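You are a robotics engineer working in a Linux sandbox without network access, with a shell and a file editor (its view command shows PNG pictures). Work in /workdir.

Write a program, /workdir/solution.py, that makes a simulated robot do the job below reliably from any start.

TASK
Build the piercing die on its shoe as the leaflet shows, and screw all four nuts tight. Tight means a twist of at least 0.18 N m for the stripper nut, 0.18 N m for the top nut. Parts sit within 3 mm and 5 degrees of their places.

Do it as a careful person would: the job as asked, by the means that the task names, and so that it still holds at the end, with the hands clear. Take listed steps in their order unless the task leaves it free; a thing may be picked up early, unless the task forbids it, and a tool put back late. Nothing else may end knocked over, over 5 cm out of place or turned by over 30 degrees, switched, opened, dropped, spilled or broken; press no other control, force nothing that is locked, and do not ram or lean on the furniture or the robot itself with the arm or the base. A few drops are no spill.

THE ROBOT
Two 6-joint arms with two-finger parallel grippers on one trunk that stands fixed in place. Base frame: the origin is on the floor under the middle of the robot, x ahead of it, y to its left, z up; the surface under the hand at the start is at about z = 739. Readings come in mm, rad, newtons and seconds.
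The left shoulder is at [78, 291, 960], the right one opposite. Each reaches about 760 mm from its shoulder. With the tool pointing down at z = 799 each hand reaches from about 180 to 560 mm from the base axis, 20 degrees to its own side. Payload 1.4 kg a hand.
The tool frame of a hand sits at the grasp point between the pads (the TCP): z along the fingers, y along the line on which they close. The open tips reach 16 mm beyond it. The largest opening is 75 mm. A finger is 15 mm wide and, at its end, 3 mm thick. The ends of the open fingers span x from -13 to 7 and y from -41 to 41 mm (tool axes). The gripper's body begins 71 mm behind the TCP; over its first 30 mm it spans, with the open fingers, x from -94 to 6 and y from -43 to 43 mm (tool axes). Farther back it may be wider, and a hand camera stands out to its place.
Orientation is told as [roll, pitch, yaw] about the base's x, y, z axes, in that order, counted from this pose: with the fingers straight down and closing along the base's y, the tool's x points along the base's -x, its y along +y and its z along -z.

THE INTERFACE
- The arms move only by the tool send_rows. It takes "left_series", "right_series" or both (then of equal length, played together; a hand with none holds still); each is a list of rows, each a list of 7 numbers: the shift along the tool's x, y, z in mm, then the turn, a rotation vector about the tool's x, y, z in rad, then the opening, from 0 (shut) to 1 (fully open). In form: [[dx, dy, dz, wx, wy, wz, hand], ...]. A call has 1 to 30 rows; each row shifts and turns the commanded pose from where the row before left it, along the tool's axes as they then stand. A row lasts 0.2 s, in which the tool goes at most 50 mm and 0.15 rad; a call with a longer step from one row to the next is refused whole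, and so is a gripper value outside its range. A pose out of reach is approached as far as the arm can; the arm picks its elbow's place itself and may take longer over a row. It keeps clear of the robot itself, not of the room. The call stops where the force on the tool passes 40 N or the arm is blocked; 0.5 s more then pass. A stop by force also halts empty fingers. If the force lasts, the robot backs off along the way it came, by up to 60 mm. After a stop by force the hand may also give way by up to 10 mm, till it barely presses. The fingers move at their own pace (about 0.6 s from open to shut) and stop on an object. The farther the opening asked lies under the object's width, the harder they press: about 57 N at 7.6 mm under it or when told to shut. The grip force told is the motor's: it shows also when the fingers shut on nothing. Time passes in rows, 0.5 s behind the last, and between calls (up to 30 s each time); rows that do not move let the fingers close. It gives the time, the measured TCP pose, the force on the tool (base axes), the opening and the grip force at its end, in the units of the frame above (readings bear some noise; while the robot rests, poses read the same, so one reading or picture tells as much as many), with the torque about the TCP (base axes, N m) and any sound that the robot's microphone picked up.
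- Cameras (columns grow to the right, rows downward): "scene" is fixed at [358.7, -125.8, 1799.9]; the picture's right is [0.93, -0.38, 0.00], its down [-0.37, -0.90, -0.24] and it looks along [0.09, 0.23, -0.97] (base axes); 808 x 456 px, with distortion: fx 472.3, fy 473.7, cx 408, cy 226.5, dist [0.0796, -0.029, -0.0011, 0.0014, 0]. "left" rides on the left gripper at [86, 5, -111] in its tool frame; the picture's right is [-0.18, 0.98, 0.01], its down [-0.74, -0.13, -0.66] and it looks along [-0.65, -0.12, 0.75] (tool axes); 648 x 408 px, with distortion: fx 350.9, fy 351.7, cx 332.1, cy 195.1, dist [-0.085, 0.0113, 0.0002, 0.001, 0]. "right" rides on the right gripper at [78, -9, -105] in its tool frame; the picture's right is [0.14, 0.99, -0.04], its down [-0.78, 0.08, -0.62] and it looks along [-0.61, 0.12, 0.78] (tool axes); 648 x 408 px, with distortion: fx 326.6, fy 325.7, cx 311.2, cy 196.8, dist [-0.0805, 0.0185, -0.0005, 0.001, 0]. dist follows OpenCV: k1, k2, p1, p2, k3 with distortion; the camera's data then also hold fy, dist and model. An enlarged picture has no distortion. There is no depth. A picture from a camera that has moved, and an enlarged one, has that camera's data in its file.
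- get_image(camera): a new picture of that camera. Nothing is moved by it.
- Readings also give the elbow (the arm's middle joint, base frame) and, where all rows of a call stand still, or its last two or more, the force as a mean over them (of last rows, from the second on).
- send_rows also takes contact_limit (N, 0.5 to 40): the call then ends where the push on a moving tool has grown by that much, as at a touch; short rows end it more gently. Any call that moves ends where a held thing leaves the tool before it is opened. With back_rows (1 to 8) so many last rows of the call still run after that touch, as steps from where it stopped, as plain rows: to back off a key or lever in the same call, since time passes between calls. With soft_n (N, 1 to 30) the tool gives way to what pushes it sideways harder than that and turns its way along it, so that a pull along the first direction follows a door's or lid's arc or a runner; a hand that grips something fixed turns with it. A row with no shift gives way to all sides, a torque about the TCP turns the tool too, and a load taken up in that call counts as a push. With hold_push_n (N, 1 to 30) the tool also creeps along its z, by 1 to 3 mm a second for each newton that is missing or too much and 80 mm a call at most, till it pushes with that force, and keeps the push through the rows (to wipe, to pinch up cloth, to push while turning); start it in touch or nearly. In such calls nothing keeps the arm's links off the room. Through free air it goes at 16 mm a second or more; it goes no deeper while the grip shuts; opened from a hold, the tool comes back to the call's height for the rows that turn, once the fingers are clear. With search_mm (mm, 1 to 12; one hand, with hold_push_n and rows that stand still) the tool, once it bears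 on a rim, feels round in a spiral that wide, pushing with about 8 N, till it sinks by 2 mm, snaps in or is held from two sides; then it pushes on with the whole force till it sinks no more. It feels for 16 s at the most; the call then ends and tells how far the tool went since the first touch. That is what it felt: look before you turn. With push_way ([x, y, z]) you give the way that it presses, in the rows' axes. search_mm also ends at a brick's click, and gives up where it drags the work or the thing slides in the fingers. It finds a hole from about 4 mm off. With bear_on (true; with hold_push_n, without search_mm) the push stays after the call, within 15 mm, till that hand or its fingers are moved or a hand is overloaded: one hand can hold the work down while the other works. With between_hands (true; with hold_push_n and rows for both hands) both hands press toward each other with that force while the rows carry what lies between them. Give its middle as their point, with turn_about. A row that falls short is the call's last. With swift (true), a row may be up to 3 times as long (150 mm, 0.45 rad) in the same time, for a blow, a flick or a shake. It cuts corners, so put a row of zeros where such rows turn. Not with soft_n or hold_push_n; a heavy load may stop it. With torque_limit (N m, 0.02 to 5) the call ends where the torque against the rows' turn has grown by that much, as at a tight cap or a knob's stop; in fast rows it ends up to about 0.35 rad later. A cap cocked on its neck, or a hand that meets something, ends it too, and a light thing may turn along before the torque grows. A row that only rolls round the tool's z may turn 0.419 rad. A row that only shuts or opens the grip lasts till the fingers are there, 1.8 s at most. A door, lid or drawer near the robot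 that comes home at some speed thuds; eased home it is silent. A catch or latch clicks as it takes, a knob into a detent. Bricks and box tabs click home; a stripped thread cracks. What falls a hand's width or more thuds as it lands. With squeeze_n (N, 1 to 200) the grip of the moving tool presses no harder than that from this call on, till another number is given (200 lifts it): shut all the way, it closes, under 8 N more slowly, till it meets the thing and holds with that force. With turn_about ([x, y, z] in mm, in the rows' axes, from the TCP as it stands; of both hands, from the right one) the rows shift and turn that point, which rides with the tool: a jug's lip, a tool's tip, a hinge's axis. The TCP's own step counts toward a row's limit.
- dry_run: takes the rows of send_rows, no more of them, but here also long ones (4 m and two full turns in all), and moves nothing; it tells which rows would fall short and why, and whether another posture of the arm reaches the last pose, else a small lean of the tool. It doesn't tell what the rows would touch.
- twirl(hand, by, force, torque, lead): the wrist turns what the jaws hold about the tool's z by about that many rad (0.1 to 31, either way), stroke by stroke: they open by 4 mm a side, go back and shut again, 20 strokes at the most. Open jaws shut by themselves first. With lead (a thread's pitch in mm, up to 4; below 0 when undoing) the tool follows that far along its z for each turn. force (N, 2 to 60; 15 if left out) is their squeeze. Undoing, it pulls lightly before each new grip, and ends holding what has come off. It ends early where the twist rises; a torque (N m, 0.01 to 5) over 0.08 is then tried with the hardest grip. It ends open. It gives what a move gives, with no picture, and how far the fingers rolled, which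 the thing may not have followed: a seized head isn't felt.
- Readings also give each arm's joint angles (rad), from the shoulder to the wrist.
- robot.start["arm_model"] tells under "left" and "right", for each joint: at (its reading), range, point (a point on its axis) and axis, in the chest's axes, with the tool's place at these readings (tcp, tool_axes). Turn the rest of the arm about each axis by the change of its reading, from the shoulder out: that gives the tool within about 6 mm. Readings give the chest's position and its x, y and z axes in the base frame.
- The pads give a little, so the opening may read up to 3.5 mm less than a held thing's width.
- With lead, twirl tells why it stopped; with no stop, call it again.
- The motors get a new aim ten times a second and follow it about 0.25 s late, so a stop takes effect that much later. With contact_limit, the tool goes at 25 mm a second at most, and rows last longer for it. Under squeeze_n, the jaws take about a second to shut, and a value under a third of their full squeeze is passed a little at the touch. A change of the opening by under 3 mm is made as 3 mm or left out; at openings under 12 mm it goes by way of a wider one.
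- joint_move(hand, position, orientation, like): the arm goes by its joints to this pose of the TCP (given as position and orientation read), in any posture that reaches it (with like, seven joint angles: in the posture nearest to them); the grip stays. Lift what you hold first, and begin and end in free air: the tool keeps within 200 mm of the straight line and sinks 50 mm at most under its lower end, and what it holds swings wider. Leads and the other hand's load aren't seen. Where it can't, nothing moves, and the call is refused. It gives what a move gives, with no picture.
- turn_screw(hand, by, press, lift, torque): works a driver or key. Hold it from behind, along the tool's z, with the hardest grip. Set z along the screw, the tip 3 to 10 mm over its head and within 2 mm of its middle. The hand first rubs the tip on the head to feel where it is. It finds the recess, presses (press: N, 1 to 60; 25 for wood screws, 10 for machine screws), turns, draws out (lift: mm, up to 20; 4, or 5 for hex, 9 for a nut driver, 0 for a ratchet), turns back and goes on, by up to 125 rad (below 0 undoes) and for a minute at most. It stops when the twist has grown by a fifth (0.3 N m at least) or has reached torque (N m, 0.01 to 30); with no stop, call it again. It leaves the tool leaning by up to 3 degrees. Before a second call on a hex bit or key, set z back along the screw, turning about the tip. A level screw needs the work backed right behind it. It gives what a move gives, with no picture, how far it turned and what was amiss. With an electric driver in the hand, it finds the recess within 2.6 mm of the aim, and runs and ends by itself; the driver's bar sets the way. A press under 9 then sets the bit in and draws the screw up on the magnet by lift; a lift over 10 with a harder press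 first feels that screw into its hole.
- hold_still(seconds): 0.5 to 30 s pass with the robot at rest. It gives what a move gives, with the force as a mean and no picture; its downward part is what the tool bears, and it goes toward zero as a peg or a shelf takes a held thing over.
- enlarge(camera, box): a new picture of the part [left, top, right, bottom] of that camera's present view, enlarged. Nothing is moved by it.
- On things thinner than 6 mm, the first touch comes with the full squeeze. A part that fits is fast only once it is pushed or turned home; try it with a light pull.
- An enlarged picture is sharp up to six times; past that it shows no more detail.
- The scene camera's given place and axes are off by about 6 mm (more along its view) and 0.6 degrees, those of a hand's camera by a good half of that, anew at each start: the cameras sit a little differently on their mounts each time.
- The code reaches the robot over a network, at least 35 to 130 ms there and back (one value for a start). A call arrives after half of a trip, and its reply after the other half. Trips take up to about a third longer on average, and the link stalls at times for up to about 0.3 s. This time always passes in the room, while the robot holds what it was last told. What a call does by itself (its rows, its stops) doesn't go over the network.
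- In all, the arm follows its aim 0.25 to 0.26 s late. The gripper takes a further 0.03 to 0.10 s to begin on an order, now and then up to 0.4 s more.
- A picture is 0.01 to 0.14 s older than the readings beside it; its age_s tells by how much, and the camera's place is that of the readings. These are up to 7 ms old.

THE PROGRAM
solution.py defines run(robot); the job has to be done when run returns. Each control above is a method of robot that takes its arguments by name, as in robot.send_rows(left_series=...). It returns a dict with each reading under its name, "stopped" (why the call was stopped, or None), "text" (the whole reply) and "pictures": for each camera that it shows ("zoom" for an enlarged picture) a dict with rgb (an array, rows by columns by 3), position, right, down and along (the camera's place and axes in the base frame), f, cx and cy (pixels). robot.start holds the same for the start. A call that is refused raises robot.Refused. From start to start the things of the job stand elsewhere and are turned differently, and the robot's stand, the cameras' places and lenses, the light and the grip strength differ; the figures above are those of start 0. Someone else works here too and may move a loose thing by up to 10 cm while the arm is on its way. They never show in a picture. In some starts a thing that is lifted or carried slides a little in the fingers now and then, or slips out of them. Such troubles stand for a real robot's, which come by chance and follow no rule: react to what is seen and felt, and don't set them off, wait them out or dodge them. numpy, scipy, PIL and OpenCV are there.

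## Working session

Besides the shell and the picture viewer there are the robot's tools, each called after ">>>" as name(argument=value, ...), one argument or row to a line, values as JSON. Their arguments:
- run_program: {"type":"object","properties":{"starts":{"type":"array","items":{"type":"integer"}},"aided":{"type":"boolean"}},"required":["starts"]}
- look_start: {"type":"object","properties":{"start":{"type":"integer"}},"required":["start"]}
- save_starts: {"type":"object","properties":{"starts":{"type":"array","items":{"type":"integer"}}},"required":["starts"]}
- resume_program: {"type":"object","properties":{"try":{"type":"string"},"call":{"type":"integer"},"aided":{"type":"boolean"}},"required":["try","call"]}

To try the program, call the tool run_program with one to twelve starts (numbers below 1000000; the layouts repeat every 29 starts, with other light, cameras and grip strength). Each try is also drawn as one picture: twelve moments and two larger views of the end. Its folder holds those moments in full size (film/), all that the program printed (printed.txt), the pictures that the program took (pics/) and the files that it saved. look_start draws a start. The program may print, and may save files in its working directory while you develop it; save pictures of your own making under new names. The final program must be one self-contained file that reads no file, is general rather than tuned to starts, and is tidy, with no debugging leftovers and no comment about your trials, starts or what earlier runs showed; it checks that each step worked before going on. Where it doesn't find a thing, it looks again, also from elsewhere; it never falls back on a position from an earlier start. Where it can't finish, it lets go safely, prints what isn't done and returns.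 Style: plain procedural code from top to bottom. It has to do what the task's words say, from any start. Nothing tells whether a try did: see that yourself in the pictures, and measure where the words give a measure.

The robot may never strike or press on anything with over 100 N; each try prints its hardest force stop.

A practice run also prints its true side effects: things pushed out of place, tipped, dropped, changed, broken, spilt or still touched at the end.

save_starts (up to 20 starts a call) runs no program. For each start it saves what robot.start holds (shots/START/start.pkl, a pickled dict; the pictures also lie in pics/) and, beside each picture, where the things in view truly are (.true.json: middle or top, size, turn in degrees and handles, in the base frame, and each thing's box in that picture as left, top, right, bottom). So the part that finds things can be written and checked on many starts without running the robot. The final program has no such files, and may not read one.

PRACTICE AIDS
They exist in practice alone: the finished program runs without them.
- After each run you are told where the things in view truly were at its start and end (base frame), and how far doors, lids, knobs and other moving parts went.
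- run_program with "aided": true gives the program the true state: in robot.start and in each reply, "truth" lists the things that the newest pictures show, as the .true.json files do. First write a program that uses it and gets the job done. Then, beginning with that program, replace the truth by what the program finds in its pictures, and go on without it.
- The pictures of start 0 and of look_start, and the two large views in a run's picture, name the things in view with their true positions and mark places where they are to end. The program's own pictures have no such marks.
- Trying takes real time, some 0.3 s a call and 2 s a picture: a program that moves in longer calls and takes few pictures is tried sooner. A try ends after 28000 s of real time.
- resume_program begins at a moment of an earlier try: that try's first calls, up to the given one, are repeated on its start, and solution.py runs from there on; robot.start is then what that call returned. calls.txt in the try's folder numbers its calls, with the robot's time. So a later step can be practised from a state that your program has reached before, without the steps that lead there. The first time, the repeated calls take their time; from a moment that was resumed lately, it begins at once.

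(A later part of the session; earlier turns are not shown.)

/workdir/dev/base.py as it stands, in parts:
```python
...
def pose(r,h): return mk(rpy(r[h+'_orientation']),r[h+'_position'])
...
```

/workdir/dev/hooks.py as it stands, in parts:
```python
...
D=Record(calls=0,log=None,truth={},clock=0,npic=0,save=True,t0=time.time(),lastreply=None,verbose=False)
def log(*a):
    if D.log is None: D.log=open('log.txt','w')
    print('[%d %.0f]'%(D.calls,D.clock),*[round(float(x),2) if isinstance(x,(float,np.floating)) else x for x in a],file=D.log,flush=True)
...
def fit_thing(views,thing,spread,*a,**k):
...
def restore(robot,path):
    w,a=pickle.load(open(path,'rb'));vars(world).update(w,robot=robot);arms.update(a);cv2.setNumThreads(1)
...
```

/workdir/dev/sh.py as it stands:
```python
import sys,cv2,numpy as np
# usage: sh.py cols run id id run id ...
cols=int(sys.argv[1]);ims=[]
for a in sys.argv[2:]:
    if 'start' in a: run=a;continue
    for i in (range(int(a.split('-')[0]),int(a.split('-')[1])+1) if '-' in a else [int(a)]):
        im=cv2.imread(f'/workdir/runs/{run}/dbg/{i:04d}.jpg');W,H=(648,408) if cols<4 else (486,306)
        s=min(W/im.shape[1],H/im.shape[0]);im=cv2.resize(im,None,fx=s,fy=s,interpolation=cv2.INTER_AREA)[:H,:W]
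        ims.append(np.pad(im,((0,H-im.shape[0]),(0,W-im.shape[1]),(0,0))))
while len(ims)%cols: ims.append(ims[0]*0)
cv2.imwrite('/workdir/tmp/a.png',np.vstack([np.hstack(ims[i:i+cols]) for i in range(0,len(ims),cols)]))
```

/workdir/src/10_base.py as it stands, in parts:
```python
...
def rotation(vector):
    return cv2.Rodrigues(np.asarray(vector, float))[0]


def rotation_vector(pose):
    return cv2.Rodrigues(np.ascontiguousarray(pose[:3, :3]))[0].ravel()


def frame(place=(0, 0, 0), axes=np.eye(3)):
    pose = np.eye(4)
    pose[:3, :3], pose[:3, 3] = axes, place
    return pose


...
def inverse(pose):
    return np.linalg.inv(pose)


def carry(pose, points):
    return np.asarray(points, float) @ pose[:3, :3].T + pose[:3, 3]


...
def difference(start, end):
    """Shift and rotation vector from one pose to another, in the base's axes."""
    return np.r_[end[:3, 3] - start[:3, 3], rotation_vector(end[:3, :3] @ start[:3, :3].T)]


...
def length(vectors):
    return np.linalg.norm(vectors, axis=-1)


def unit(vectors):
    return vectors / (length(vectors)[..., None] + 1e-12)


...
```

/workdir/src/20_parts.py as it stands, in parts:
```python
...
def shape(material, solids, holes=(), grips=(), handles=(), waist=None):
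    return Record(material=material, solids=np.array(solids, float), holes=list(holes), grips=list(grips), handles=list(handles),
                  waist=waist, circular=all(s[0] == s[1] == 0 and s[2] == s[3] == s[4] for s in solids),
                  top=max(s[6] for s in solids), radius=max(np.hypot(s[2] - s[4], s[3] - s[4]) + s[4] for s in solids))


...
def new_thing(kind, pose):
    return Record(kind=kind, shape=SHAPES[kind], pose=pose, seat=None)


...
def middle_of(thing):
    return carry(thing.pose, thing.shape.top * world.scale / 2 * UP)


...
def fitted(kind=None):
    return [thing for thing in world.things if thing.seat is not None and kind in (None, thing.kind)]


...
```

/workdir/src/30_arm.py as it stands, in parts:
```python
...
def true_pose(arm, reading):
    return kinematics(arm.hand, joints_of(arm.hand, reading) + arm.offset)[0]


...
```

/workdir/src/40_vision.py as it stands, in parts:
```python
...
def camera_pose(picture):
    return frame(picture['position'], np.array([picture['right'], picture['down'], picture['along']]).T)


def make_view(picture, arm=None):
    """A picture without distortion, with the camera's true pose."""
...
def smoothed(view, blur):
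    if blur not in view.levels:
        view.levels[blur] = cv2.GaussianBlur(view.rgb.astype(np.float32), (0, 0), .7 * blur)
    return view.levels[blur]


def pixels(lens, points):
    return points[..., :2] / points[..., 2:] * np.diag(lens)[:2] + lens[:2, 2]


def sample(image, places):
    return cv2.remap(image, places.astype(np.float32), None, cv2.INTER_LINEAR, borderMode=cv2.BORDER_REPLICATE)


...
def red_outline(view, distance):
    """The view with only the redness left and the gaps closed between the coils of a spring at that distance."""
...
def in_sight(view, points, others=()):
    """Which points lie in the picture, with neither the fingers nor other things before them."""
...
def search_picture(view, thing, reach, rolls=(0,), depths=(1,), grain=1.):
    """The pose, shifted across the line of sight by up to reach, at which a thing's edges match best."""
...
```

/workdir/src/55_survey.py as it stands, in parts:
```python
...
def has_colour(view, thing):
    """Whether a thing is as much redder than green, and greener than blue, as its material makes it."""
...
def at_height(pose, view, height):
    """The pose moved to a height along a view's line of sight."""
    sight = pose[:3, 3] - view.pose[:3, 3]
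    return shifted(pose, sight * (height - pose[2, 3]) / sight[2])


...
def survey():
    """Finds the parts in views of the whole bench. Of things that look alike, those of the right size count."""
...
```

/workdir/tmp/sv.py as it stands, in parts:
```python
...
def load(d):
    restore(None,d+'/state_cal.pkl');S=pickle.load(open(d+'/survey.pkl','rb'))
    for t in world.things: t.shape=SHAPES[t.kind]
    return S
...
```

View /workdir/tmp/a.png

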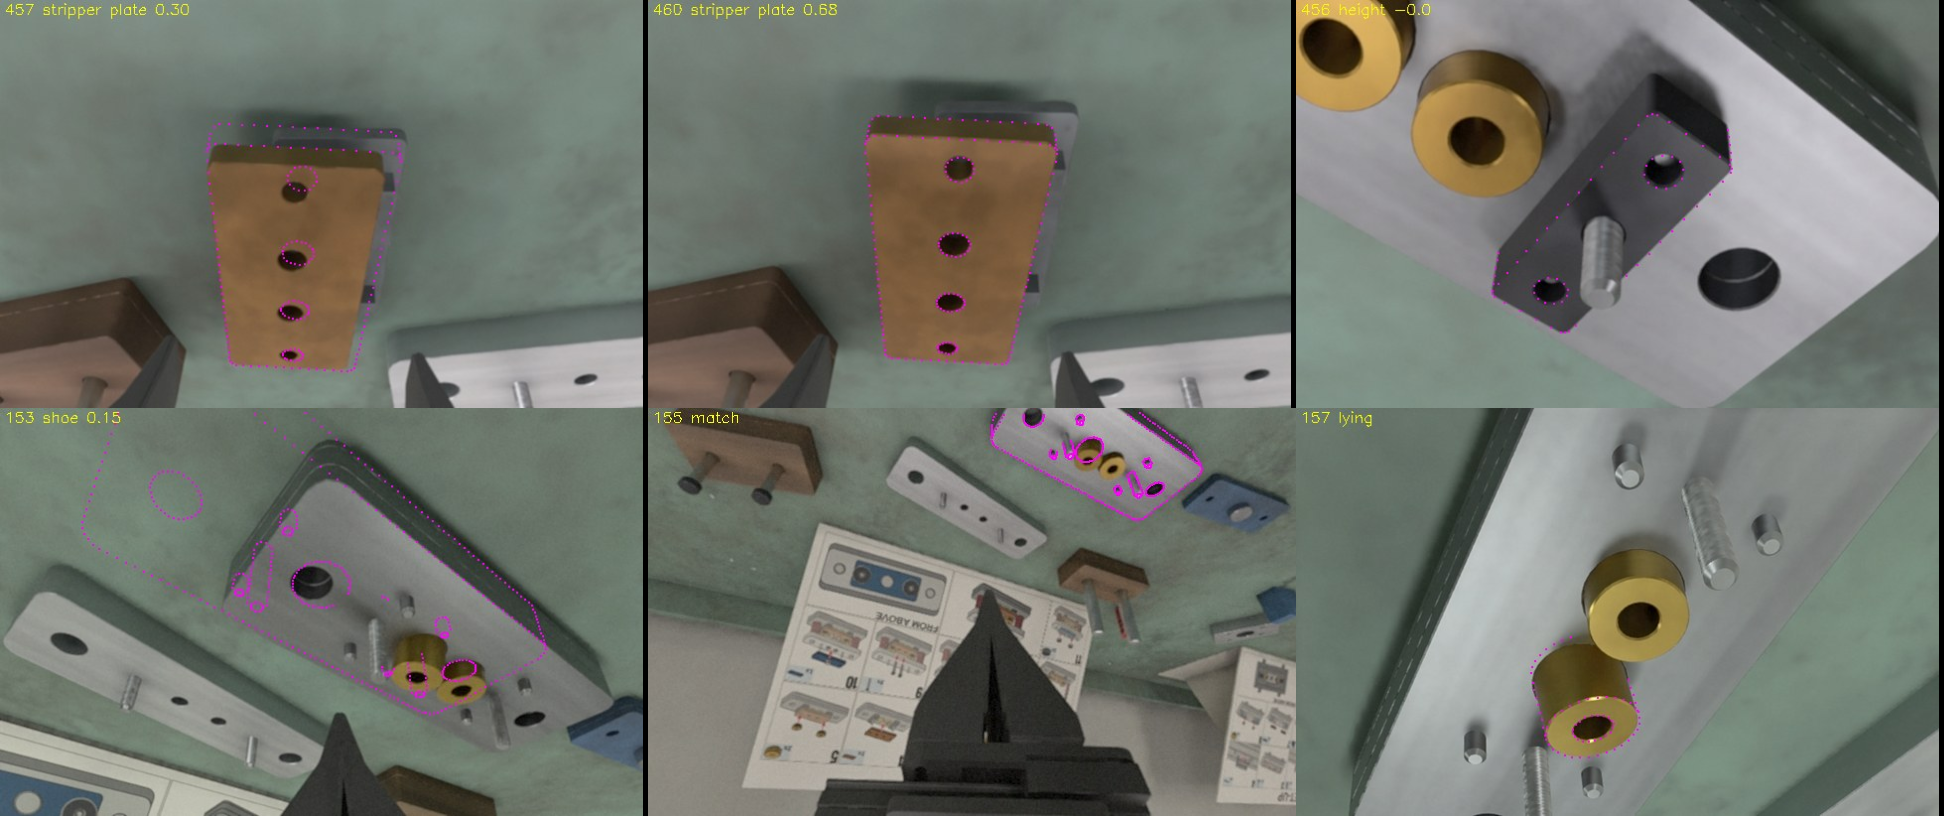

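```bash
cd /workdir && awk -F'[][ ]' '$2>=137 && $2<=215' runs/032_start3/log.txt | cut -c1-130
```

```text
[137 190]    height 0.01 52
[137 190] DONE die button 12 wall 218
[137 190] CHECKPOINT 2 call 137
[137 190] FIT die button -12
[137 190] GRIP die button(644,-81,-0.1 y-0 l0) right cost 4.67 take (638,-84,752 y20 t40) give (498,11,765 y84 t40)
[138 194]    travel left (270,430,956 y29 t9) miss [ 1.4  1.2 -0.5 -0.1  0.  -0. ]
[139 199]    travel right (638,-84,785 y20 t40) miss [-2.   0.   0.9 -0.1  0.2  0.1]
[140 199]    fit [53] die button share 0.61 104 d [-1.21 -4.05 -1.1   0.    0.    0.  ]
[141 200]    steer 1 [ 2.3  0.4  0.5  0.2 -0.2  0. ]
[142 200]    fit [54] die button share 0.82 103 d [-1.56 -0.45  0.42  0.    0.    0.  ]
[143 202]    steer 1 [-0.3  0.5  0.4  0.  -0.   0. ]
[144 202]    fit [55] die button share 0.75 98 d [-1.18  1.15  0.04  0.    0.    0.  ]
[144 202]    steer 0 [ 0.9 -0.6  0.4  0.  -0.   0. ]
[145 204]   gripped 19.5 of 20.58 die button(640,-85,-0.8 y-0 l0)
[147 205]    fit [56] die button share 0.86 75 d [ 0.84  0.66  2.31  0.03  0.29 -0.  ]
[148 210]    travel right (498,10,790 y84 t40) miss [ 0.7 -3.4  0.3 -0.6  0.2 -0.5]
[149 210]    fit [57] shoe share 0.57 302 d [-4.64 -3.16  0.78  0.26  0.17 -0.02]
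[150 210]    fit [58] die button share 0.85 67 d [ 0.5   0.4  -0.54  0.06 -0.15  0.  ]
[152 212]    fit [59] shoe share 0.59 283 d [-0.31 -0.65  0.23  0.22  0.27  0.03]
[153 212]    fit [60] die button share 0.78 59 d [-0.25  0.1   0.1  -0.04  0.06  0.  ]
[153 212]   miss [  1.7  -4.3 -13.8  -0.6   0.   -0.4] axis [  1.9  -0.5 -15.2] push 0.0
[155 214]    fit [61] shoe share 0.63 282 d [ 0.04 -0.99 -0.88 -0.16  0.29 -0.16]
[156 214]    fit [62] die button share 0.81 28 d [-0.27 -0.21  0.24 -0.17  0.14  0.  ]
[156 214]   miss [-0.9 -3.  -8.4 -1.4  0.5 -0.7] axis [-0.7 -0.  -9.5] push 4.15
[158 217]    fit [63] shoe share 0.61 294 d [-0.83  1.09 -0.08 -0.16  0.24  0.2 ]
[159 217]    fit [64] die button share 0.82 24 d [-0.33 -0.12  0.56 -0.32  0.24  0.  ]
[159 217]   miss [-0.1 -0.3 -6.7 -0.5 -0.3 -0.7] axis [-0.1 -0.  -6.9] push 4.91
[161 220]    fit [65] shoe share 0.59 287 d [-0.3   0.49 -0.44 -0.21  0.3   0.07]
[162 220]    fit [66] die button share 0.83 24 d [ 0.37 -0.11 -0.31  0.16 -0.03 -0.  ]
[162 220]   miss [-0.1  1.3 -6.5 -0.7 -0.4 -0.8] axis [-0.2  0.  -6. ] push 6.6
[164 223]    fit [67] shoe share 0.61 282 d [-0.4  -0.13 -0.4  -0.29  0.27 -0.04]
[165 223]    fit [68] die button share 0.67 41 d [-0.52  0.31 -0.33 -0.22  0.11  0.  ]
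[165 223]   miss [-3.2 -0.5 -9.4 -0.8  0.3 -0.9] axis [-3.1  0.1 -9.7] push 7.65
[167 226]    fit [69] shoe share 0.62 283 d [ 0.26 -0.   -0.22 -0.34  0.26  0.  ]
[168 226]    fit [70] die button share 0.86 30 d [ 0.51  0.01  0.1  -0.17  0.07  0.  ]
[168 226]   miss [-0.6 -1.5 -8.8 -1.1 -0.1 -1. ] axis [-0.6 -0.  -9.4] push 8.39
[170 229]    fit [71] shoe share 0.61 291 d [-0.29  0.3   0.5  -0.25  0.36  0.04]
[171 229]    fit [72] die button share 0.61 23 d [-0.1   0.3   0.26  0.25 -0.25 -0.  ]
[171 229]   miss [-0.4  0.5 -5.3 -0.2 -0.3 -0.7] axis [-0.4  0.  -5.1] push 8.04
[172 229]    fit [73] shoe share 0.61 290 d [ 0.   -0.   -0.01 -0.26  0.33  0.01]
[173 229]    fit [74] die button share 0.63 23 d [-0.13  0.26  0.27  0.21 -0.27 -0.  ]
[173 229]   miss [-0.4  0.5 -5.3 -0.2 -0.3 -0.7] axis [-0.4  0.  -5.1] push 8.04
[176 234]    fit [75] shoe share 0.6 278 d [-0.8   0.17 -2.13 -0.46  0.42  0.04]
[177 234]    fit [76] die button share 0.72 21 d [-0.6   0.07  0.14 -0.05 -0.09  0.  ]
[177 234]   miss [-0.1  0.3 -2.8 -0.6 -0.4 -0.5] axis [-0.1  0.  -2.7] push 19.74
[180 237]    fit [77] shoe share 0.57 288 d [ 0.31  0.37  1.47 -0.42  0.27  0.08]
[181 237]    fit [78] die button share 0.75 20 d [ 0.47  0.02  0.14 -0.07 -0.11  0.  ]
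[181 237]   miss [ 0.4  0.1 -2.7 -1.  -1.  -0.6] axis [ 0.4 -0.  -2.7] push 13.18
[188 247]    fit [79] shoe share 0.59 281 d [ 0.25 -0.05 -0.4  -0.43  0.37  0.02]
[189 247]    fit [80] die button share 0.75 21 d [ 0.32 -0.04  0.01 -0.31 -0.    0.01]
[189 247]   miss [ 0.3  0.2 -2.9 -1.3 -0.7 -0.5] axis [ 0.3 -0.  -2.8] push 12.76
[191 251]    fit [81] shoe share 0.58 288 d [-1.93 -0.6   0.77 -0.16  0.36 -0.32]
[192 251]    fit [82] die button share 0.49 34 d [ 0.32  0.02 -0.88 -0.86 -0.1   0.02]
[192 251]    fit [83] die button share 0.63 29 d [ 0.41  1.47 -1.48 -1.56 -0.26  0.03]
[192 251]    fit [84] die button share 0.48 29 d [ 1.04  2.64  1.64  4.37 -1.54 -0.18]
[192 251]    fit [85] die button share 0.59 27 d [ 0.18 -0.78 -4.28 -8.05  1.83 -0.17]
[192 251]    fit [86] die button share 0.49 29 d [ 0.85  1.57  2.36 -2.42 -0.7  -0.18]
[192 251]    fit [87] die button share 0.24 27 d [ 0.74  4.33 -0.6   4.4  -0.81  0.  ]
[192 251]   miss [ 0.2  7.5 -5.4  3.7 -0.5 -0.3] axis [ 0.   3.9 -3.8] push 10.75
[194 255]    fit [88] shoe share 0.59 285 d [-0.6   1.01 -0.24 -0.04  0.36  0.1 ]
[195 255]    fit [89] die button share 0.4 40 d [ 0.74 -0.06 -0.18 -0.2  -0.09  0.01]
[195 255]    fit [90] die button share 0.6 29 d [ 0.22  3.16 -1.25 -0.33  0.16 -0.01]
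[195 255]    fit [91] die button share 0.51 30 d [ 0.78  4.23  2.5   6.02 -1.6  -0.17]
[195 255]    fit [92] die button share 0.34 45 d [ 0.22  3.41  1.43  6.36 -0.39 -0.26]
[195 255]    fit [93] die button share 0.56 30 d [ 0.69  2.57  3.76 -1.11 -0.86 -0.17]
[195 255]    fit [94] die button share 0.31 54 d [ 1.1   1.1  -1.36  1.2   0.6  -0.27]
[195 255]   miss [ 0.5 10.4 -6.4  4.4 -0.7  0.7] axis [ 0.3  6.7 -4.8] push 14.26
[197 258]    fit [95] shoe share 0.25 286 d [ 1.79  0.    0.36  0.51 -0.97  0.42]
[198 258]    fit [96] die button share 0.33 45 d [-1.29  0.12 -0.47  0.42  0.18 -0.01]
[198 258]    fit [97] die button share 0.42 42 d [-1.03  1.01 -1.07 -1.19  0.06 -0.01]
[198 258]    fit [98] die button share 0.29 42 d [ 2.34 -0.28  3.04  0.92  0.4   0.04]
[198 258]    fit [99] die button share 0.31 49 d [-8.35 -6.35 -2.4  -1.71  0.51 -0.06]
[198 258]    fit [100] die button share 0.32 48 d [ 3.04 -1.74  3.29  0.06  1.61  0.37]
[198 258]    fit [101] die button share 0.3 56 d [-8.33 -6.43 -3.92  1.56 -0.01 -0.05]
[198 258]   miss [-2.3 -3.6 -6.5  2.8 -0.   0.4] axis [-2.1  0.  -7.9] push 10.77
[200 261]    fit [102] shoe share 0.21 298 d [-5.4  -0.76 -7.95 -2.08 -0.29  2.7 ]
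[201 261]    fit [103] die button share 0.37 58 d [-0.22  0.36  2.44 -0.45 -0.15  0.  ]
[201 261]    fit [104] die button share 0.4 42 d [-0.12  3.31  1.72  2.59 -0.58 -0.  ]
[201 261]    fit [105] die button share 0.36 40 d [ 0.96  1.59  6.41 -2.26  0.62  0.02]
[201 261]    fit [106] die button share 0.29 24 d [ 2.04 -2.65  5.36 -5.15  0.27 -0.04]
[201 261]    fit [107] die button share 0.34 44 d [ 0.35  3.    5.06 -0.24  0.7   0.15]
[201 261]    fit [108] die button share 0.26 51 d [-6.8  -2.5  -3.59  3.77  0.56 -0.34]
[201 261]   miss [-2.  -1.7 -7.1  1.8 -0.1  0.6] axis [-1.9  0.1 -7.8] push 11.12
[203 264]    fit [109] shoe share 0.19 300 d [-5.79 -1.03 -8.01 -2.25  0.22  2.3 ]
[204 264]    fit [110] die button share 0.29 44 d [ 1.84 -0.06  4.21 -2.07 -0.18 -0.03]
[204 264]    fit [111] die button share 0.33 47 d [-0.27  1.96  6.54 -4.79  1.15 -0.12]
[204 264]    fit [112] die button share 0.37 43 d [-0.21  3.99  2.6   2.57  1.01  0.11]
[204 264]    fit [113] die button share 0.57 43 d [ 2.54 -3.23 -3.69 -5.64 -0.78  0.01]
[204 264]    fit [114] die button share 0.25 53 d [-6.34  0.93  8.12 -1.53  0.62  0.08]
[204 264]    fit [115] die button share 0.31 62 d [-6.86 -4.23 -3.36  3.75  1.07 -0.45]
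[204 264]   miss [-4.5  3.3 -6.  14.2  0.6  0.7] axis [-4.7  0.4 -4.8] push 8.35
[206 268]    fit [116] shoe share 0.29 294 d [ 1.38  2.17  0.97 -0.33  0.45  0.71]
[207 268]    fit [117] die button share 0.38 51 d [ 0.32 -0.02 -0.49 -0.06 -0.09  0.02]
[207 268]    fit [118] die button share 0.41 54 d [ 0.65 -2.95 -0.05 -0.38 -1.26  0.23]
[207 268]    fit [119] die button share 0.22 43 d [-9.34 -7.63 -5.28  5.   -0.15 -0.  ]
[207 268]    fit [120] die button share 0.27 44 d [-4.44 -6.47 -8.01  5.91 -0.51 -0.02]
[207 268]    fit [121] die button share 0.24 37 d [-8.51 -8.42 -4.77  1.36  0.02  0.04]
[207 268]    fit [122] die button share 0.29 65 d [ 0.56  0.19  0.92  3.5   0.67 -0.45]
[207 268]   miss [-3.6  5.  -5.3 10.2  0.4  1.1] axis [-3.9  1.2 -4.1] push 11.3
[209 271]    fit [123] shoe share 0.26 272 d [ 1.02  0.22  2.56  1.32 -0.57 -0.11]
[210 271]    fit [124] die button share 0.37 54 d [ 0.85 -0.52 -0.09 -0.07 -0.12  0.01]
[210 271]    fit [125] die button share 0.33 46 d [ 0.64 -0.62  5.05 -2.59 -0.47 -0.03]
[210 271]    fit [126] die button share 0.38 56 d [ 0.64 -2.13  4.61  2.23 -0.8   0.07]
[210 271]    fit [127] die button share 0.31 31 d [-9.41 -3.88 -2.42  1.63  2.18 -0.51]
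[210 271]    fit [128] die button share 0.0 0 d [0. 0. 0. 0. 0. 0.]
[210 271]    fit [129] die button share 0.35 34 d [-4.57 -3.87 -7.12  6.19  0.26 -0.31]
[210 271]   miss [-3.  -0.8 -5.9  6.4  1.3  1.3] axis [-3.   0.2 -6.1] push 5.62
[212 274]    fit [130] shoe share 0.24 256 d [-2.91  0.11  1.93  0.6   0.4   1.23]
[213 274]    fit [131] die button share 0.47 52 d [-3.93 -0.15 -0.04 -0.04  0.05 -0.  ]
[213 274]    fit [132] die button share 0.5 52 d [-3.85 -1.52  0.02 -0.04 -0.27  0.01]
[213 274]    fit [133] die button share 0.43 49 d [ 0.55  0.28  4.5   1.61 -0.11  0.03]
[213 274]    fit [134] die button share 0.4 51 d [-5.17 -3.94 -6.63  5.7  -0.77  0.04]
[213 274]    fit [135] die button share 0.23 22 d [ 3.68  1.36 -5.07  5.53 -0.73  0.02]
[213 274]    fit [136] die button share 0.45 33 d [-3.76 -0.03 -6.43  7.55 -0.96  0.01]
[213 274]   miss [ 3.6 -4.4 -5.5  3.2  0.8  1. ] axis [ 3.8 -0.5 -6.2] push 5.74
[215 278]    fit [137] shoe share 0.17 240 d [-4.27  0.57  0.42  0.91  0.4   1.9 ]
```

```bash
cd /workdir && python3 dev/sh.py 4 032_start3 58 62 79 80 82 83 90 95
```

```text
(no output)
```

View /workdir/tmp/a.png

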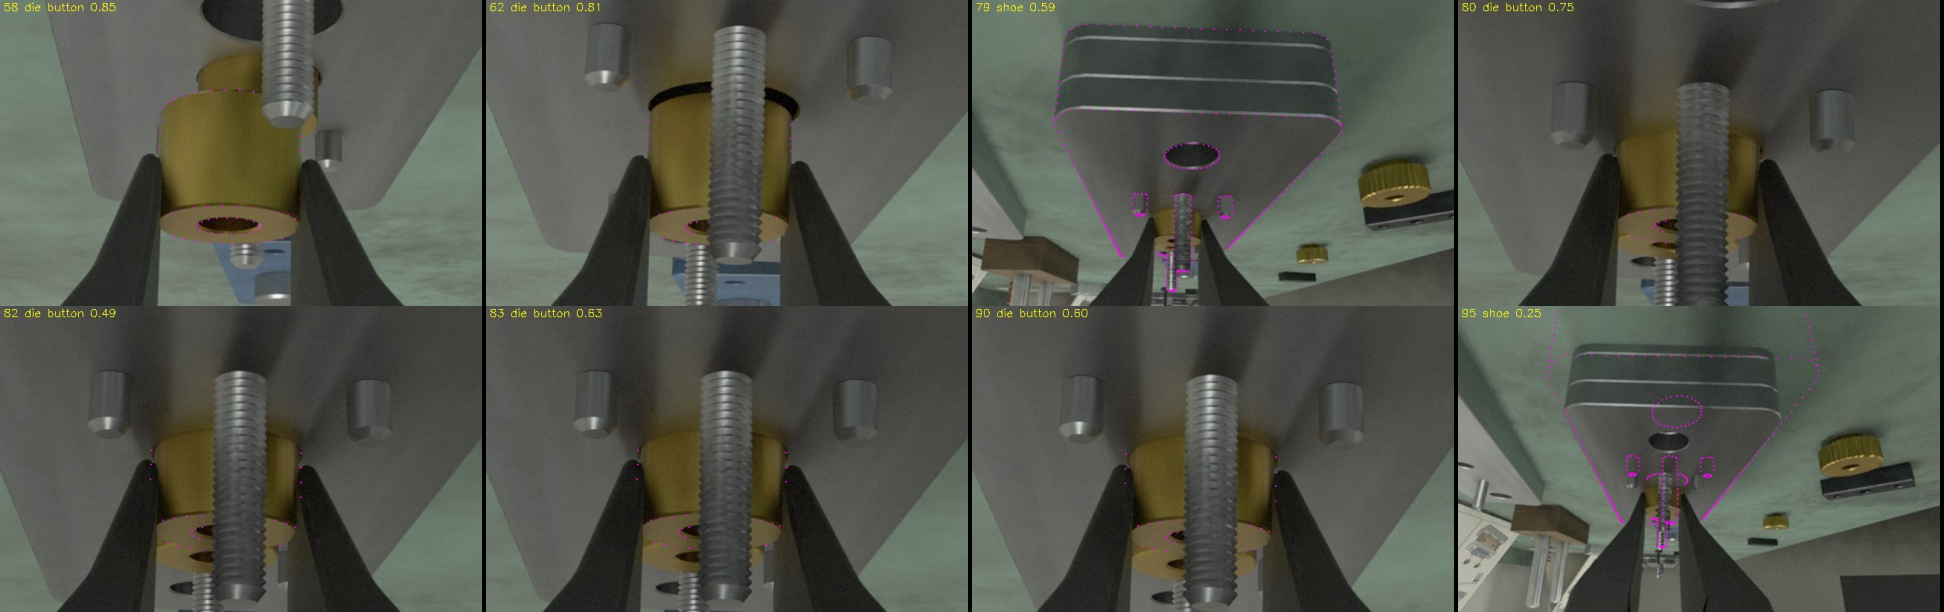

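```bash
cd /workdir && ls runs/032_start12/pics | sed -n '150,160p'; grep CHECKPOINT runs/032_start12/log.txt; cat > tmp/bias.py <<'E'
SRC='/workdir/src'
exec(open('/workdir/dev/hooks.py').read())
import json,re
D.quiet=1;log=print
def picture(d,call):
    n=sum(1 for l in open(d+'/calls.txt') if int(l.split()[0])<=call and l.split()[-1] in('enlarge','get_image'))
    f=glob.glob(d+'/pics/%03d_*.json'%n)[0];p=json.load(open(f));p['rgb']=np.array(Image.open(f[:-4]+'png').convert('RGB'));return p
def cases(pat):
    for d in sorted(glob.glob(pat)):
        for name,call in re.findall(r'CHECKPOINT (\d+) call (\d+)',open(d+'/log.txt').read()):
            restore(None,d+'/state_%s.pkl'%name)
            for t in world.things: t.shape=SHAPES.get(t.kind,t.shape)
            kind=[s.kind for s in STEPS for p in s.places][int(name)-2]
            try: p=picture(d,int(call))
            except IndexError: continue
            arm=min(arms.values(),key=lambda a:length(a.reading[:3,3]-p['position']))
            v=make_view(p,arm)
            t=min(fitted(kind),key=lambda t:length(pixels(v.lens,carry(inverse(v.pose),middle_of(t)))-np.array(v.rgb.shape[1::-1])/2))
            yield d,v,t
if __name__=='__main__':
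  for d,v,t in cases(sys.argv[1]):
    t.pose=world.shoe.pose@t.seat
    f=fit_thing([v],t,[30,30,30,.003,.003,.02],(2,1.2,.8,.8));s=unit(middle_of(t)-v.pose[:3,3]);e=difference(t.pose,f.pose)[:3]
    print(d[-7:],t.kind,'%.2f'%f.share,f.count,'along %.1f'%(e@s),'across',e-(e@s)*s,'dist %.0f'%length(middle_of(t)-v.pose[:3,3]))
E
python3 tmp/bias.py 'runs/032*'
```

```text
172_zoom.png
174_zoom.json
174_zoom.png
175_zoom.json
175_zoom.png
177_zoom.json
177_zoom.png
178_zoom.json
178_zoom.png
180_zoom.json
180_zoom.png
[137 176] CHECKPOINT survey call 137
[168 239] CHECKPOINT 2 call 168
[811 830] CHECKPOINT 3 call 811
[843 869] CHECKPOINT 4 call 843
[879 904] CHECKPOINT 5 call 879
[923 950] CHECKPOINT 6 call 923
_start1 die button 0.21 96 along 26.4 across [-0.9   5.   -0.17] dist 1068
_start1 strip guide 0.11 90 along 7.6 across [-0.62 -0.27 -0.66] dist 193
_start1 strip guide 0.00 0 along 0.0 across [0. 0. 0.] dist 197
_start1 stripper plate 0.15 64 along 2.8 across [0.15 0.22 0.43] dist 155
start12 die button 0.14 100 along -39.6 across [2.69 2.66 0.85] dist 1053
start12 die button 0.24 60 along -3.9 across [ 0.09  1.01 -0.91] dist 147
start19 strip guide 0.22 155 along -18.0 across [ 0.6   0.84 -0.35] dist 329
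_start3 die button 0.20 68 along 6.3 across [ 0.85 -0.51 -0.34] dist 147
_start3 strip guide 0.12 108 along -1.0 across [-0.16 -0.13 -0.38] dist 166
```

```bash
cd /workdir && sed -i 's/^    n=sum(1 for l.*/    n=call/' tmp/bias.py && python3 tmp/bias.py 'runs/032*'; ls runs/032_start1/pics | tail -2; du -sh runs; df -h /workdir | tail -1
```

```text
_start1 die button 0.16 53 along 2.1 across [0.39 0.31 0.6 ] dist 146
start12 die button 0.00 0 along 0.0 across [0. 0. 0.] dist 280
start12 strip guide 0.00 0 along 0.0 across [0. 0. 0.] dist 159
start12 strip guide 0.08 104 along 1.0 across [ 0.37 -0.74 -0.83] dist 170
start19 die button 0.32 76 along -0.8 across [-0.08 -0.81  0.25] dist 158
start19 stripper plate 0.00 0 along 0.0 across [0. 0. 0.] dist 276
_start3 die button 0.37 76 along -1.1 across [ 1.31  0.35 -0.64] dist 170
998_zoom.json
998_zoom.png
2.6G	runs
/dev/vda        252G  4.2G   78G   6% /
```

```bash
cd /workdir && python3 - <<'E'
s=open('tmp/bias.py').read()
s=s.replace("    n=call\n    f=glob.glob(d+'/pics/%03d_*.json'%n)[0]","    n=sum(1 for l in open(d+'/calls.txt') if l.split()[0].isdigit() and int(l.split()[0])<=call and l.split()[3] in('enlarge','get_image'))\n    f=sorted(glob.glob(d+'/pics/*[a-z].json'),key=lambda f:int(os.path.basename(f).split('_')[0]));f=[x for x in f if 'true' not in x][n+2]")
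open('tmp/bias.py','w').write(s)
E
python3 tmp/bias.py 'runs/032*'
```

```text
_start1 die button 0.82 70 along -1.6 across [ 0.23  0.17 -0.15] dist 155
_start1 die button 0.90 76 along -1.3 across [-0.03  0.13 -0.09] dist 156
_start1 strip guide 0.73 101 along -0.2 across [0.05 0.04 0.04] dist 157
_start1 strip guide 0.64 99 along 0.4 across [ 0.03 -0.19  0.13] dist 155
_start1 stripper plate 0.82 131 along -0.0 across [-0.15  0.04 -0.09] dist 152
start12 die button 0.78 76 along -1.4 across [-0.13 -0.08 -0.11] dist 164
start12 die button 0.80 74 along -0.5 across [-0.04 -0.27  0.19] dist 161
start12 strip guide 0.81 108 along -0.3 across [-0.1  -0.29 -0.25] dist 172
start12 strip guide 0.66 99 along 1.6 across [0.02 0.2  0.11] dist 173
start12 stripper plate 0.84 126 along 0.1 across [ 0.25 -0.02  0.11] dist 170
start19 die button 0.79 70 along 3.3 across [ 0.23 -0.19  0.17] dist 166
start19 die button 0.80 76 along -1.2 across [-0.19  0.18 -0.12] dist 167
start19 strip guide 0.79 98 along 0.1 across [-0.15  0.01 -0.11] dist 165
start19 strip guide 0.76 98 along 1.4 across [ 0.28  0.1  -0.04] dist 163
start19 stripper plate 0.86 126 along 0.6 across [-0.35 -0.16  0.07] dist 164
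_start3 die button 0.71 68 along 0.4 across [0.29 0.02 0.02] dist 164
_start3 die button 0.80 76 along -1.5 across [0.13 0.17 0.22] dist 169
_start3 strip guide 0.63 99 along 1.2 across [ 0.13 -0.04  0.09] dist 163
_start3 strip guide 0.66 99 along 1.1 across [-0.    0.04 -0.02] dist 162
_start3 stripper plate 0.75 121 along 0.2 across [0.32 0.21 0.09] dist 162
```

```bash
cd /workdir && for s in 1 12 19 3; do echo == $s; awk -F'[][ ]' '$2<=137' runs/032_start$s/log.txt | grep " cand " | sed -E 's/\(([-0-9]+),([-0-9]+),[^)]*\)/(\1,\2)/g; s/ s1.000//g; s/ cpu.*//; s/^\[([0-9]+) [0-9]+\] cand/\1/' | awk '{printf "%s | ", $0} NR%10==0{print ""}'; grep SURVEY runs/032_start$s/log.txt | grep -o "lacking.*"; done
```

```text
== 1
103 die button (516,-279) w120 s0.974 (347,250) w83 s0.975 | 103 strip guide (341,-12) w70 (671,-310) w40 | 103 stripper plate (355,145) w110 | 103 stripper nut (305,-63) w60 s0.978 (274,130) w27 s0.977 | 103 pillar rack (463,227) w219 | 103 die spring (692,260) w8 (381,-296) w5 | 103 punch plate (605,-6) w187 (462,32) w1 | 103 punch rack (541,-158) w271 | 103 backing plate (407,-163) w176 | 103 top nut (473,-251) w113 (422,356) w16 | 
137 die button (515,-280) w243 s0.972 (347,250) w147 s0.977 | 137 strip guide (341,-11) w142 (670,-310) w59 | 137 stripper plate (354,146) w277 (340,165) w2 | 137 stripper nut (306,-63) w126 s0.978 (274,130) w87 s0.972 | 137 pillar rack (464,227) w363 | 137 die spring (383,-295) w22 (692,260) w8 | 137 punch plate (604,-6) w446 (525,-455) w7 (603,-31) w3 (460,24) w3 | 137 punch rack (541,-159) w460 (464,223) w2 | 137 backing plate (406,-164) w408 | 137 top nut (474,-251) w271 (422,356) w47 | 
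lacking ['die spring']
== 12
103 die button (469,222) w136 s0.976 (395,234) w76 s0.978 | 103 strip guide (387,78) w88 (419,-193) w49 | 103 stripper plate (573,-209) w110 (557,-217) w3 | 103 stripper nut (435,-243) w75 s0.971 (344,-466) w22 s0.977 (507,390) w13 s1.029 | 103 pillar rack (647,146) w366 | 103 die spring (416,319) w38 (531,-334) w1 | 103 punch plate (650,-83) w179 (633,-93) w5 (393,-68) w3 | 103 punch rack (623,-324) w81 (639,150) w1 | 103 backing plate (569,-16) w144 (382,-90) w16 (374,-25) w7 (556,-28) w4 (557,-5) w1 | 103 top nut (636,46) w63 (359,-415) w27 (440,-245) w22 (345,-466) w19 (623,52) w8 | 
137 die button (469,222) w251 s0.977 (395,234) w176 s0.979 | 137 strip guide (387,77) w225 (420,-193) w110 | 137 stripper plate (572,-207) w226 (557,-218) w8 | 137 stripper nut (434,-243) w156 s0.970 (344,-466) w35 s0.975 (508,389) w23 s1.032 | 137 pillar rack (648,144) w729 | 137 die spring (417,318) w100 (531,-334) w1 | 137 punch plate (649,-83) w261 (391,-67) w8 (633,-93) w5 | 137 punch rack (622,-324) w178 (639,150) w1 | 137 backing plate (566,-16) w260 (383,-90) w22 (579,-22) w19 (373,-25) w8 (556,-28) w4 | 137 top nut (633,45) w136 (358,-415) w48 (440,-245) w22 (345,-466) w19 (712,422) w2 | 
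lacking ['die spring']
== 19
101 die button (469,34) w99 s0.970 (360,297) w59 s0.980 | 101 strip guide (582,262) w101 (356,-175) w45 (343,-180) w12 | 101 stripper plate (422,289) w134 (419,309) w2 | 101 stripper nut (389,-119) w63 s0.969 (465,-249) w37 s0.958 (478,-239) w4 s1.016 | 101 pillar rack (497,325) w98 (466,-61) w3 | 101 die spring (234,350) w48 (408,-300) w1 | 101 punch plate (476,142) w367 | 101 punch rack (483,-53) w129 (467,-64) w20 (503,317) w1 | 101 backing plate (308,-292) w24 | 101 top nut (333,-36) w44 | 
135 die button (470,32) w276 s0.971 (360,297) w77 s0.979 | 135 strip guide (582,261) w209 (357,-175) w123 (342,-180) w19 | 135 stripper plate (422,289) w197 (419,309) w2 | 135 stripper nut (392,-118) w94 s0.974 (466,-249) w78 s0.962 (479,-241) w9 s1.023 (378,-126) w6 s0.967 | 135 pillar rack (496,326) w156 (466,-61) w3 | 135 die spring (233,349) w71 (408,-298) w4 | 135 punch plate (477,142) w803 (465,128) w9 (694,325) w1 | 135 punch rack (483,-52) w284 (467,-64) w20 (503,317) w1 | 135 backing plate (306,-291) w91 | 135 top nut (330,-35) w106 (387,-119) w14 (209,307) w5 | 
lacking ['die spring', 'top nut']
== 3
103 die button (644,-81) w92 s0.972 (381,277) w65 s0.972 | 103 strip guide (370,61) w39 (340,333) w9 | 103 stripper plate (345,-207) w84 | 103 stripper nut (384,172) w80 s0.965 (407,16) w46 s0.975 | 103 pillar rack (641,199) w171 (616,-216) w2 | 103 die spring (705,298) w18 (406,-99) w16 | 103 punch plate (603,-4) w212 | 103 punch rack (612,-212) w272 | 103 backing plate (492,244) w161 | 103 top nut (340,-5) w42 (332,-290) w30 (662,519) w3 | 
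lacking []
```

```bash
cd /workdir && cat > tmp/sv2.py <<'E'
SRC='/workdir/src'
exec(open('/workdir/dev/hooks.py').read())
import json,re
D.quiet=1;log=lambda *a:None;D.save=False
def pics_of(d):
    F=sorted((f for f in glob.glob(d+'/pics/*[a-z].json') if 'true' not in f),key=lambda f:int(os.path.basename(f).split('_')[0]))[3:]
    C=[int(l.split()[0]) for l in open(d+'/calls.txt') if l.split()[0].isdigit() and l.split()[3] in('enlarge','get_image')]
    return dict(zip(C,F))
def read(f):
    p=json.load(open(f));p['rgb']=np.array(Image.open(f[:-4]+'png').convert('RGB'));return p
def load(d):
    """survey views of a run"""
    if os.path.exists(d+'/survey.pkl'):
        restore(None,d+'/state_cal.pkl');V=pickle.load(open(d+'/survey.pkl','rb'))['views']
        for v in V: v.hand=min(HANDS,key=lambda h:abs(arms[h].lens-v.lens).sum())
    else:
        restore(None,d+'/state_survey.pkl');V=[]
        last=int(re.findall(r'CHECKPOINT survey call (\d+)',open(d+'/log.txt').read())[0])
        for c,f in pics_of(d).items():
            h=f.split('_')[-1][:-5]
            if c<=last and h in HANDS:
                p=read(f);a=arms[h];cp=camera_pose(p);cp[:3,:3]=rotation(rotation_vector(cp));a.reading=cp@inverse(a.told_mount);a.pose=true_pose(a,a.reading);a.opening=0
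                if not hasattr(a,'balance'): a.balance=np.ones(3)
                V.append(make_view(p,a));V[-1].hand=h
    for t in world.things: t.shape=SHAPES.get(t.kind,t.shape)
    return V
DIRS=sorted(os.path.dirname(f) for f in glob.glob('/workdir/runs/*/survey.pkl')+glob.glob('/workdir/runs/032*/state_survey.pkl'))
def crop(v,p,r=45,n=160):
    c=carry(inverse(v.pose),p);q=pixels(v.lens,c);h=r*v.lens[0,0]/c[2]
    M=np.array([[2*h/n,0,q[0]-h],[0,2*h/n,q[1]-h]]);return cv2.warpAffine(v.rgb,M,(n,n),flags=cv2.INTER_CUBIC|cv2.WARP_INVERSE_MAP)
E
cat > tmp/s1.py <<'E'
exec(open('/workdir/tmp/sv2.py').read())
rows=[]
for s,P in((1,[(383,-295),(692,260)]),(12,[(531,-334),(417,318)]),(19,[(408,-298)])):
    V=load('runs/032_start%d'%s)
    for p in P:
        p=np.r_[p,world.table+25];W=sorted((v for v in V if in_sight(v,np.array([p,p+25*UP,p-25*UP])).all()),key=lambda v:length(v.pose[:3,3]-p))[:6]
        r=[]
        for v in W: r+=[crop(v,p),crop(red_outline(v,1.2*(v.pose[2,3]-world.table)),p)]
        rows.append(np.hstack(r+[r[0]*0]*(12-len(r))))
Image.fromarray(np.vstack(rows)).save('tmp/a.png')
E
python3 tmp/s1.py
```

```text
(no output)
```

View /workdir/tmp/a.png

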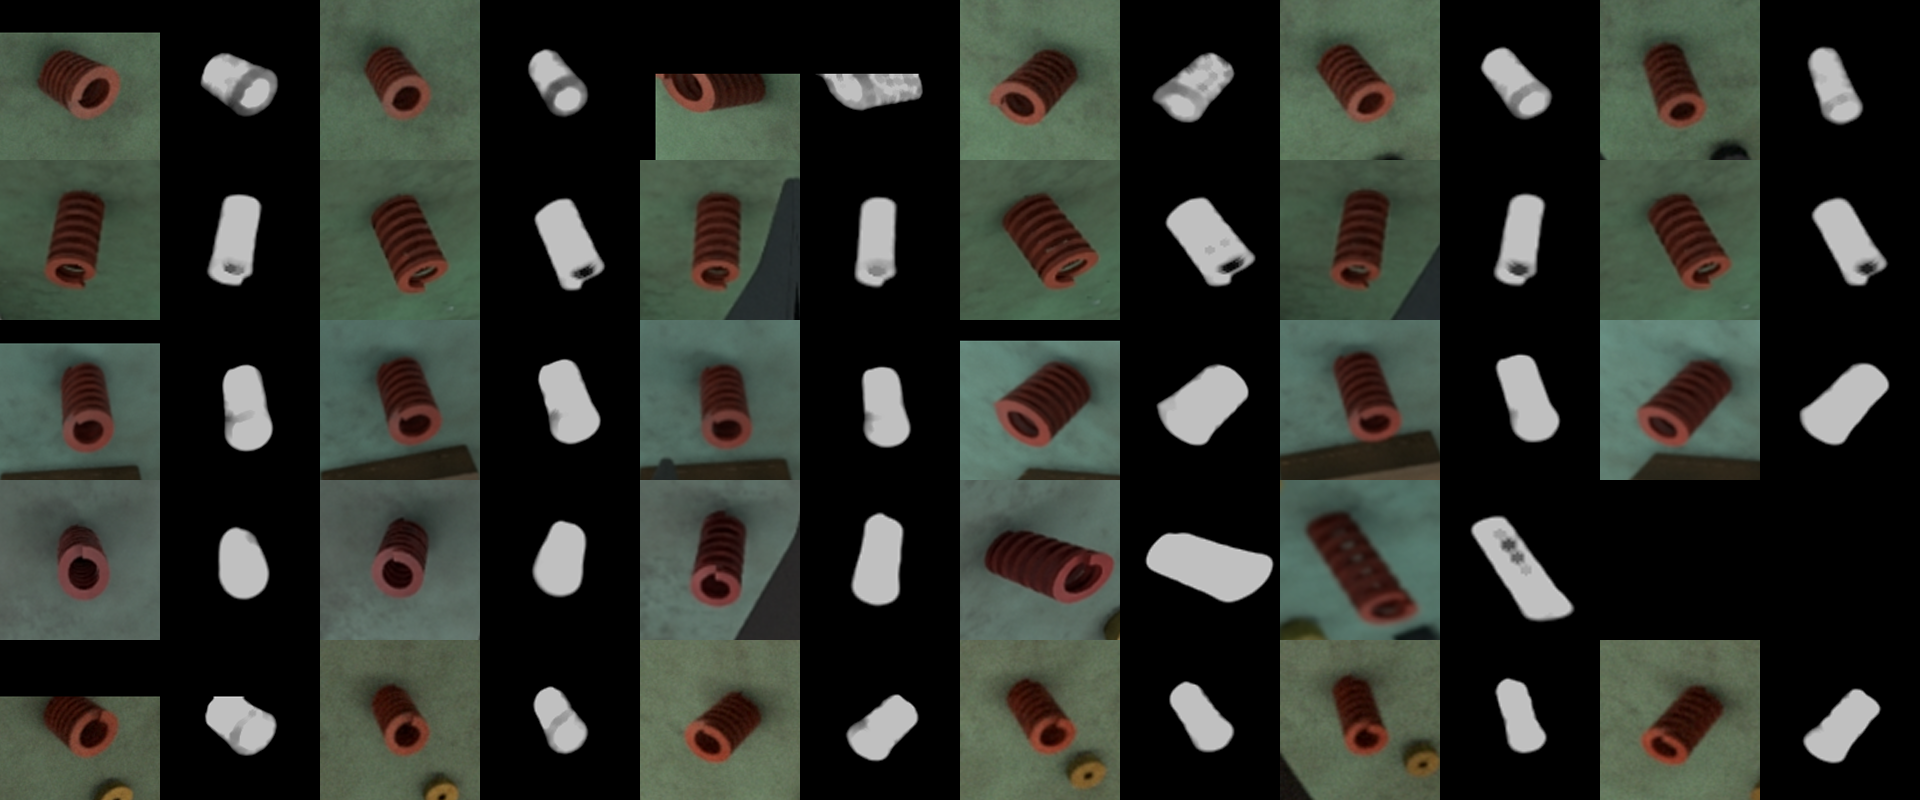

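```bash
cd /workdir && cat > tmp/s2.py <<'E'
exec(open('/workdir/tmp/sv2.py').read())
for s,P in((1,[(383,-295),(692,260)]),(12,[(531,-334),(417,318)]),(19,[(408,-298)])):
    V=load('runs/032_start%d'%s);world.things=[world.shoe]
    for p in P:
        p=np.r_[p,world.table+25];W=sorted((v for v in V if in_sight(v,np.array([p,p+25*UP,p-25*UP])).all()),key=lambda v:length(v.pose[:3,3]-p))[:6]
        o=[]
        for v in W:
            e=red_outline(v,1.2*(v.pose[2,3]-world.table));t=new_thing('die spring',frame(p-25*UP))
            t.pose=at_height(search_picture(e,t,16,grain=1.5),v,t.pose[2,3])
            a=fit_thing([e],t,[4,4,.3,.01,.01,.06],(4,2,1));b=fit_thing([e],t,[10,10,10,.01,.01,.06],(4,2,1));c=fit_thing([e],t,[4,4,.3,.01,.01,.06],(4,3))
            o.append('%d %.2f/%.2f/%.2f z%.0f'%(has_colour(v,t),a.share,b.share,c.share,b.pose[2,3]-world.table))
        print(s,p,' | '.join(o))
for d in DIRS:
    V=load(d);o=[]
    for h in HANDS:
        C=[];F=[];T=[]
        for v in V:
            if v.hand!=h: continue
            pts=carry(world.shoe.pose,[(x,y,22*world.scale) for x in range(-70,71,10) for y in(-22,22)]);pts=pts[in_sight(v,pts)]
            if len(pts): C.append(sample(smoothed(v,1),pixels(v.lens,carry(inverse(v.pose),pts))[None])[0])
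            pts=carry(v.tool,[(6.5,y,z) for y in(-4,4) for z in(-10,-20,-30,-40)]);F.append(sample(smoothed(v,2),pixels(v.lens,carry(inverse(v.pose),pts))[None])[0])
        c=np.median(np.vstack(C),0);f=np.vstack(F).mean(0);o.append('shoe %s %3.0f fing %s %3.0f'%(c/c.mean(),c.mean(),f/f.mean(),f.mean()))
    print(d[-11:],' || '.join(o))
E
python3 tmp/s2.py
```

```text
1 [ 383.   -295.    770.47] 1 0.21/0.70/0.84 z-24 | 1 0.17/0.75/0.88 z-27 | 1 0.69/0.76/0.68 z-28 | 1 0.41/0.62/0.61 z-43 | 1 0.34/0.77/0.36 z-21 | 1 0.60/0.81/0.56 z-28
1 [692.   260.   770.47] 1 0.70/0.79/0.59 z-13 | 1 0.39/0.75/0.40 z-28 | 1 0.44/0.83/0.44 z-16 | 1 0.36/0.75/0.36 z-13 | 1 0.27/0.80/0.27 z-19 | 1 0.32/0.72/0.32 z-19
12 [ 531.   -334.    762.43] 1 0.29/0.73/0.85 z-22 | 1 0.20/0.63/0.75 z-24 | 1 0.14/0.71/0.79 z-21 | 1 0.29/0.65/0.30 z-28 | 1 0.09/0.72/0.72 z-16 | 1 0.34/0.66/0.44 z-33
12 [417.   318.   762.43] 1 0.84/0.84/0.85 z-14 | 1 0.80/0.79/0.82 z-23 | 1 0.74/0.72/0.74 z-28 | 1 0.38/0.74/0.74 z-4 | 1 0.35/0.50/0.35 z-23
19 [ 408.   -298.    764.85] 1 0.60/0.70/0.67 z-16 | 1 0.53/0.72/0.80 z-4 | 1 0.27/0.69/0.68 z-22 | 1 0.33/0.70/0.39 z-11 | 1 0.27/0.61/0.28 z-28 | 1 0.31/0.66/0.32 z-22
/030_start0 shoe [1.05 0.99 0.96]  90 fing [1.04 1.04 0.92]  82 || shoe [1.02 1.02 0.96]  74 fing [1.05 1.08 0.88]  89
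/030_start1 shoe [0.95 1.03 1.02] 104 fing [0.91 1.12 0.97] 101 || shoe [1.   1.02 0.97]  91 fing [0.97 1.1  0.93]  88
030_start17 shoe [1.06 0.99 0.96]  69 fing [1.04 1.05 0.92]  76 || shoe [1.02 0.99 0.99]  70 fing [0.98 1.05 0.97]  71
/030_start2 shoe [1.03 0.99 0.98]  99 fing [0.99 1.05 0.96]  78 || shoe [1.05 1.02 0.94]  87 fing [1.02 1.06 0.92]  79
/030_start3 shoe [1.03 1.   0.96] 102 fing [1.02 1.06 0.92] 101 || shoe [1.01 0.99 0.99] 103 fing [0.97 1.07 0.96]  89
/030_start5 shoe [0.99 1.01 1.  ] 126 fing [0.96 1.12 0.92] 110 || shoe [1.   1.01 0.99]  98 fing [1.1  1.04 0.86] 123
/030_start8 shoe [1.02 1.01 0.97] 121 fing [1.03 1.03 0.94] 108 || shoe [1.   1.02 0.98]  90 fing [1.04 1.05 0.91]  83
/030_start9 shoe [1.03 1.01 0.96] 124 fing [0.98 1.08 0.94]  97 || shoe [0.93 1.04 1.03] 145 fing [0.87 1.12 1.01]  93
/032_start1 shoe [0.95 1.03 1.02] 101 fing [0.89 1.04 1.07]  43 || shoe [1.   1.03 0.97]  96 fing [0.96 1.03 1.01]  35
032_start12 shoe [1.   0.98 1.02] 146 fing [1.02 1.   0.98]  39 || shoe [0.93 1.02 1.05] 168 fing [0.93 1.05 1.02]  32
032_start19 shoe [1.03 1.   0.97] 165 fing [1.08 1.01 0.91]  31 || shoe [1.06 1.05 0.89]  72 fing [1.16 1.01 0.83]  25
/032_start3 shoe [1.04 1.   0.96] 110 fing [1.04 1.01 0.95]  38 || shoe [1.01 1.   0.99]  97 fing [1.03 1.03 0.94]  26
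```

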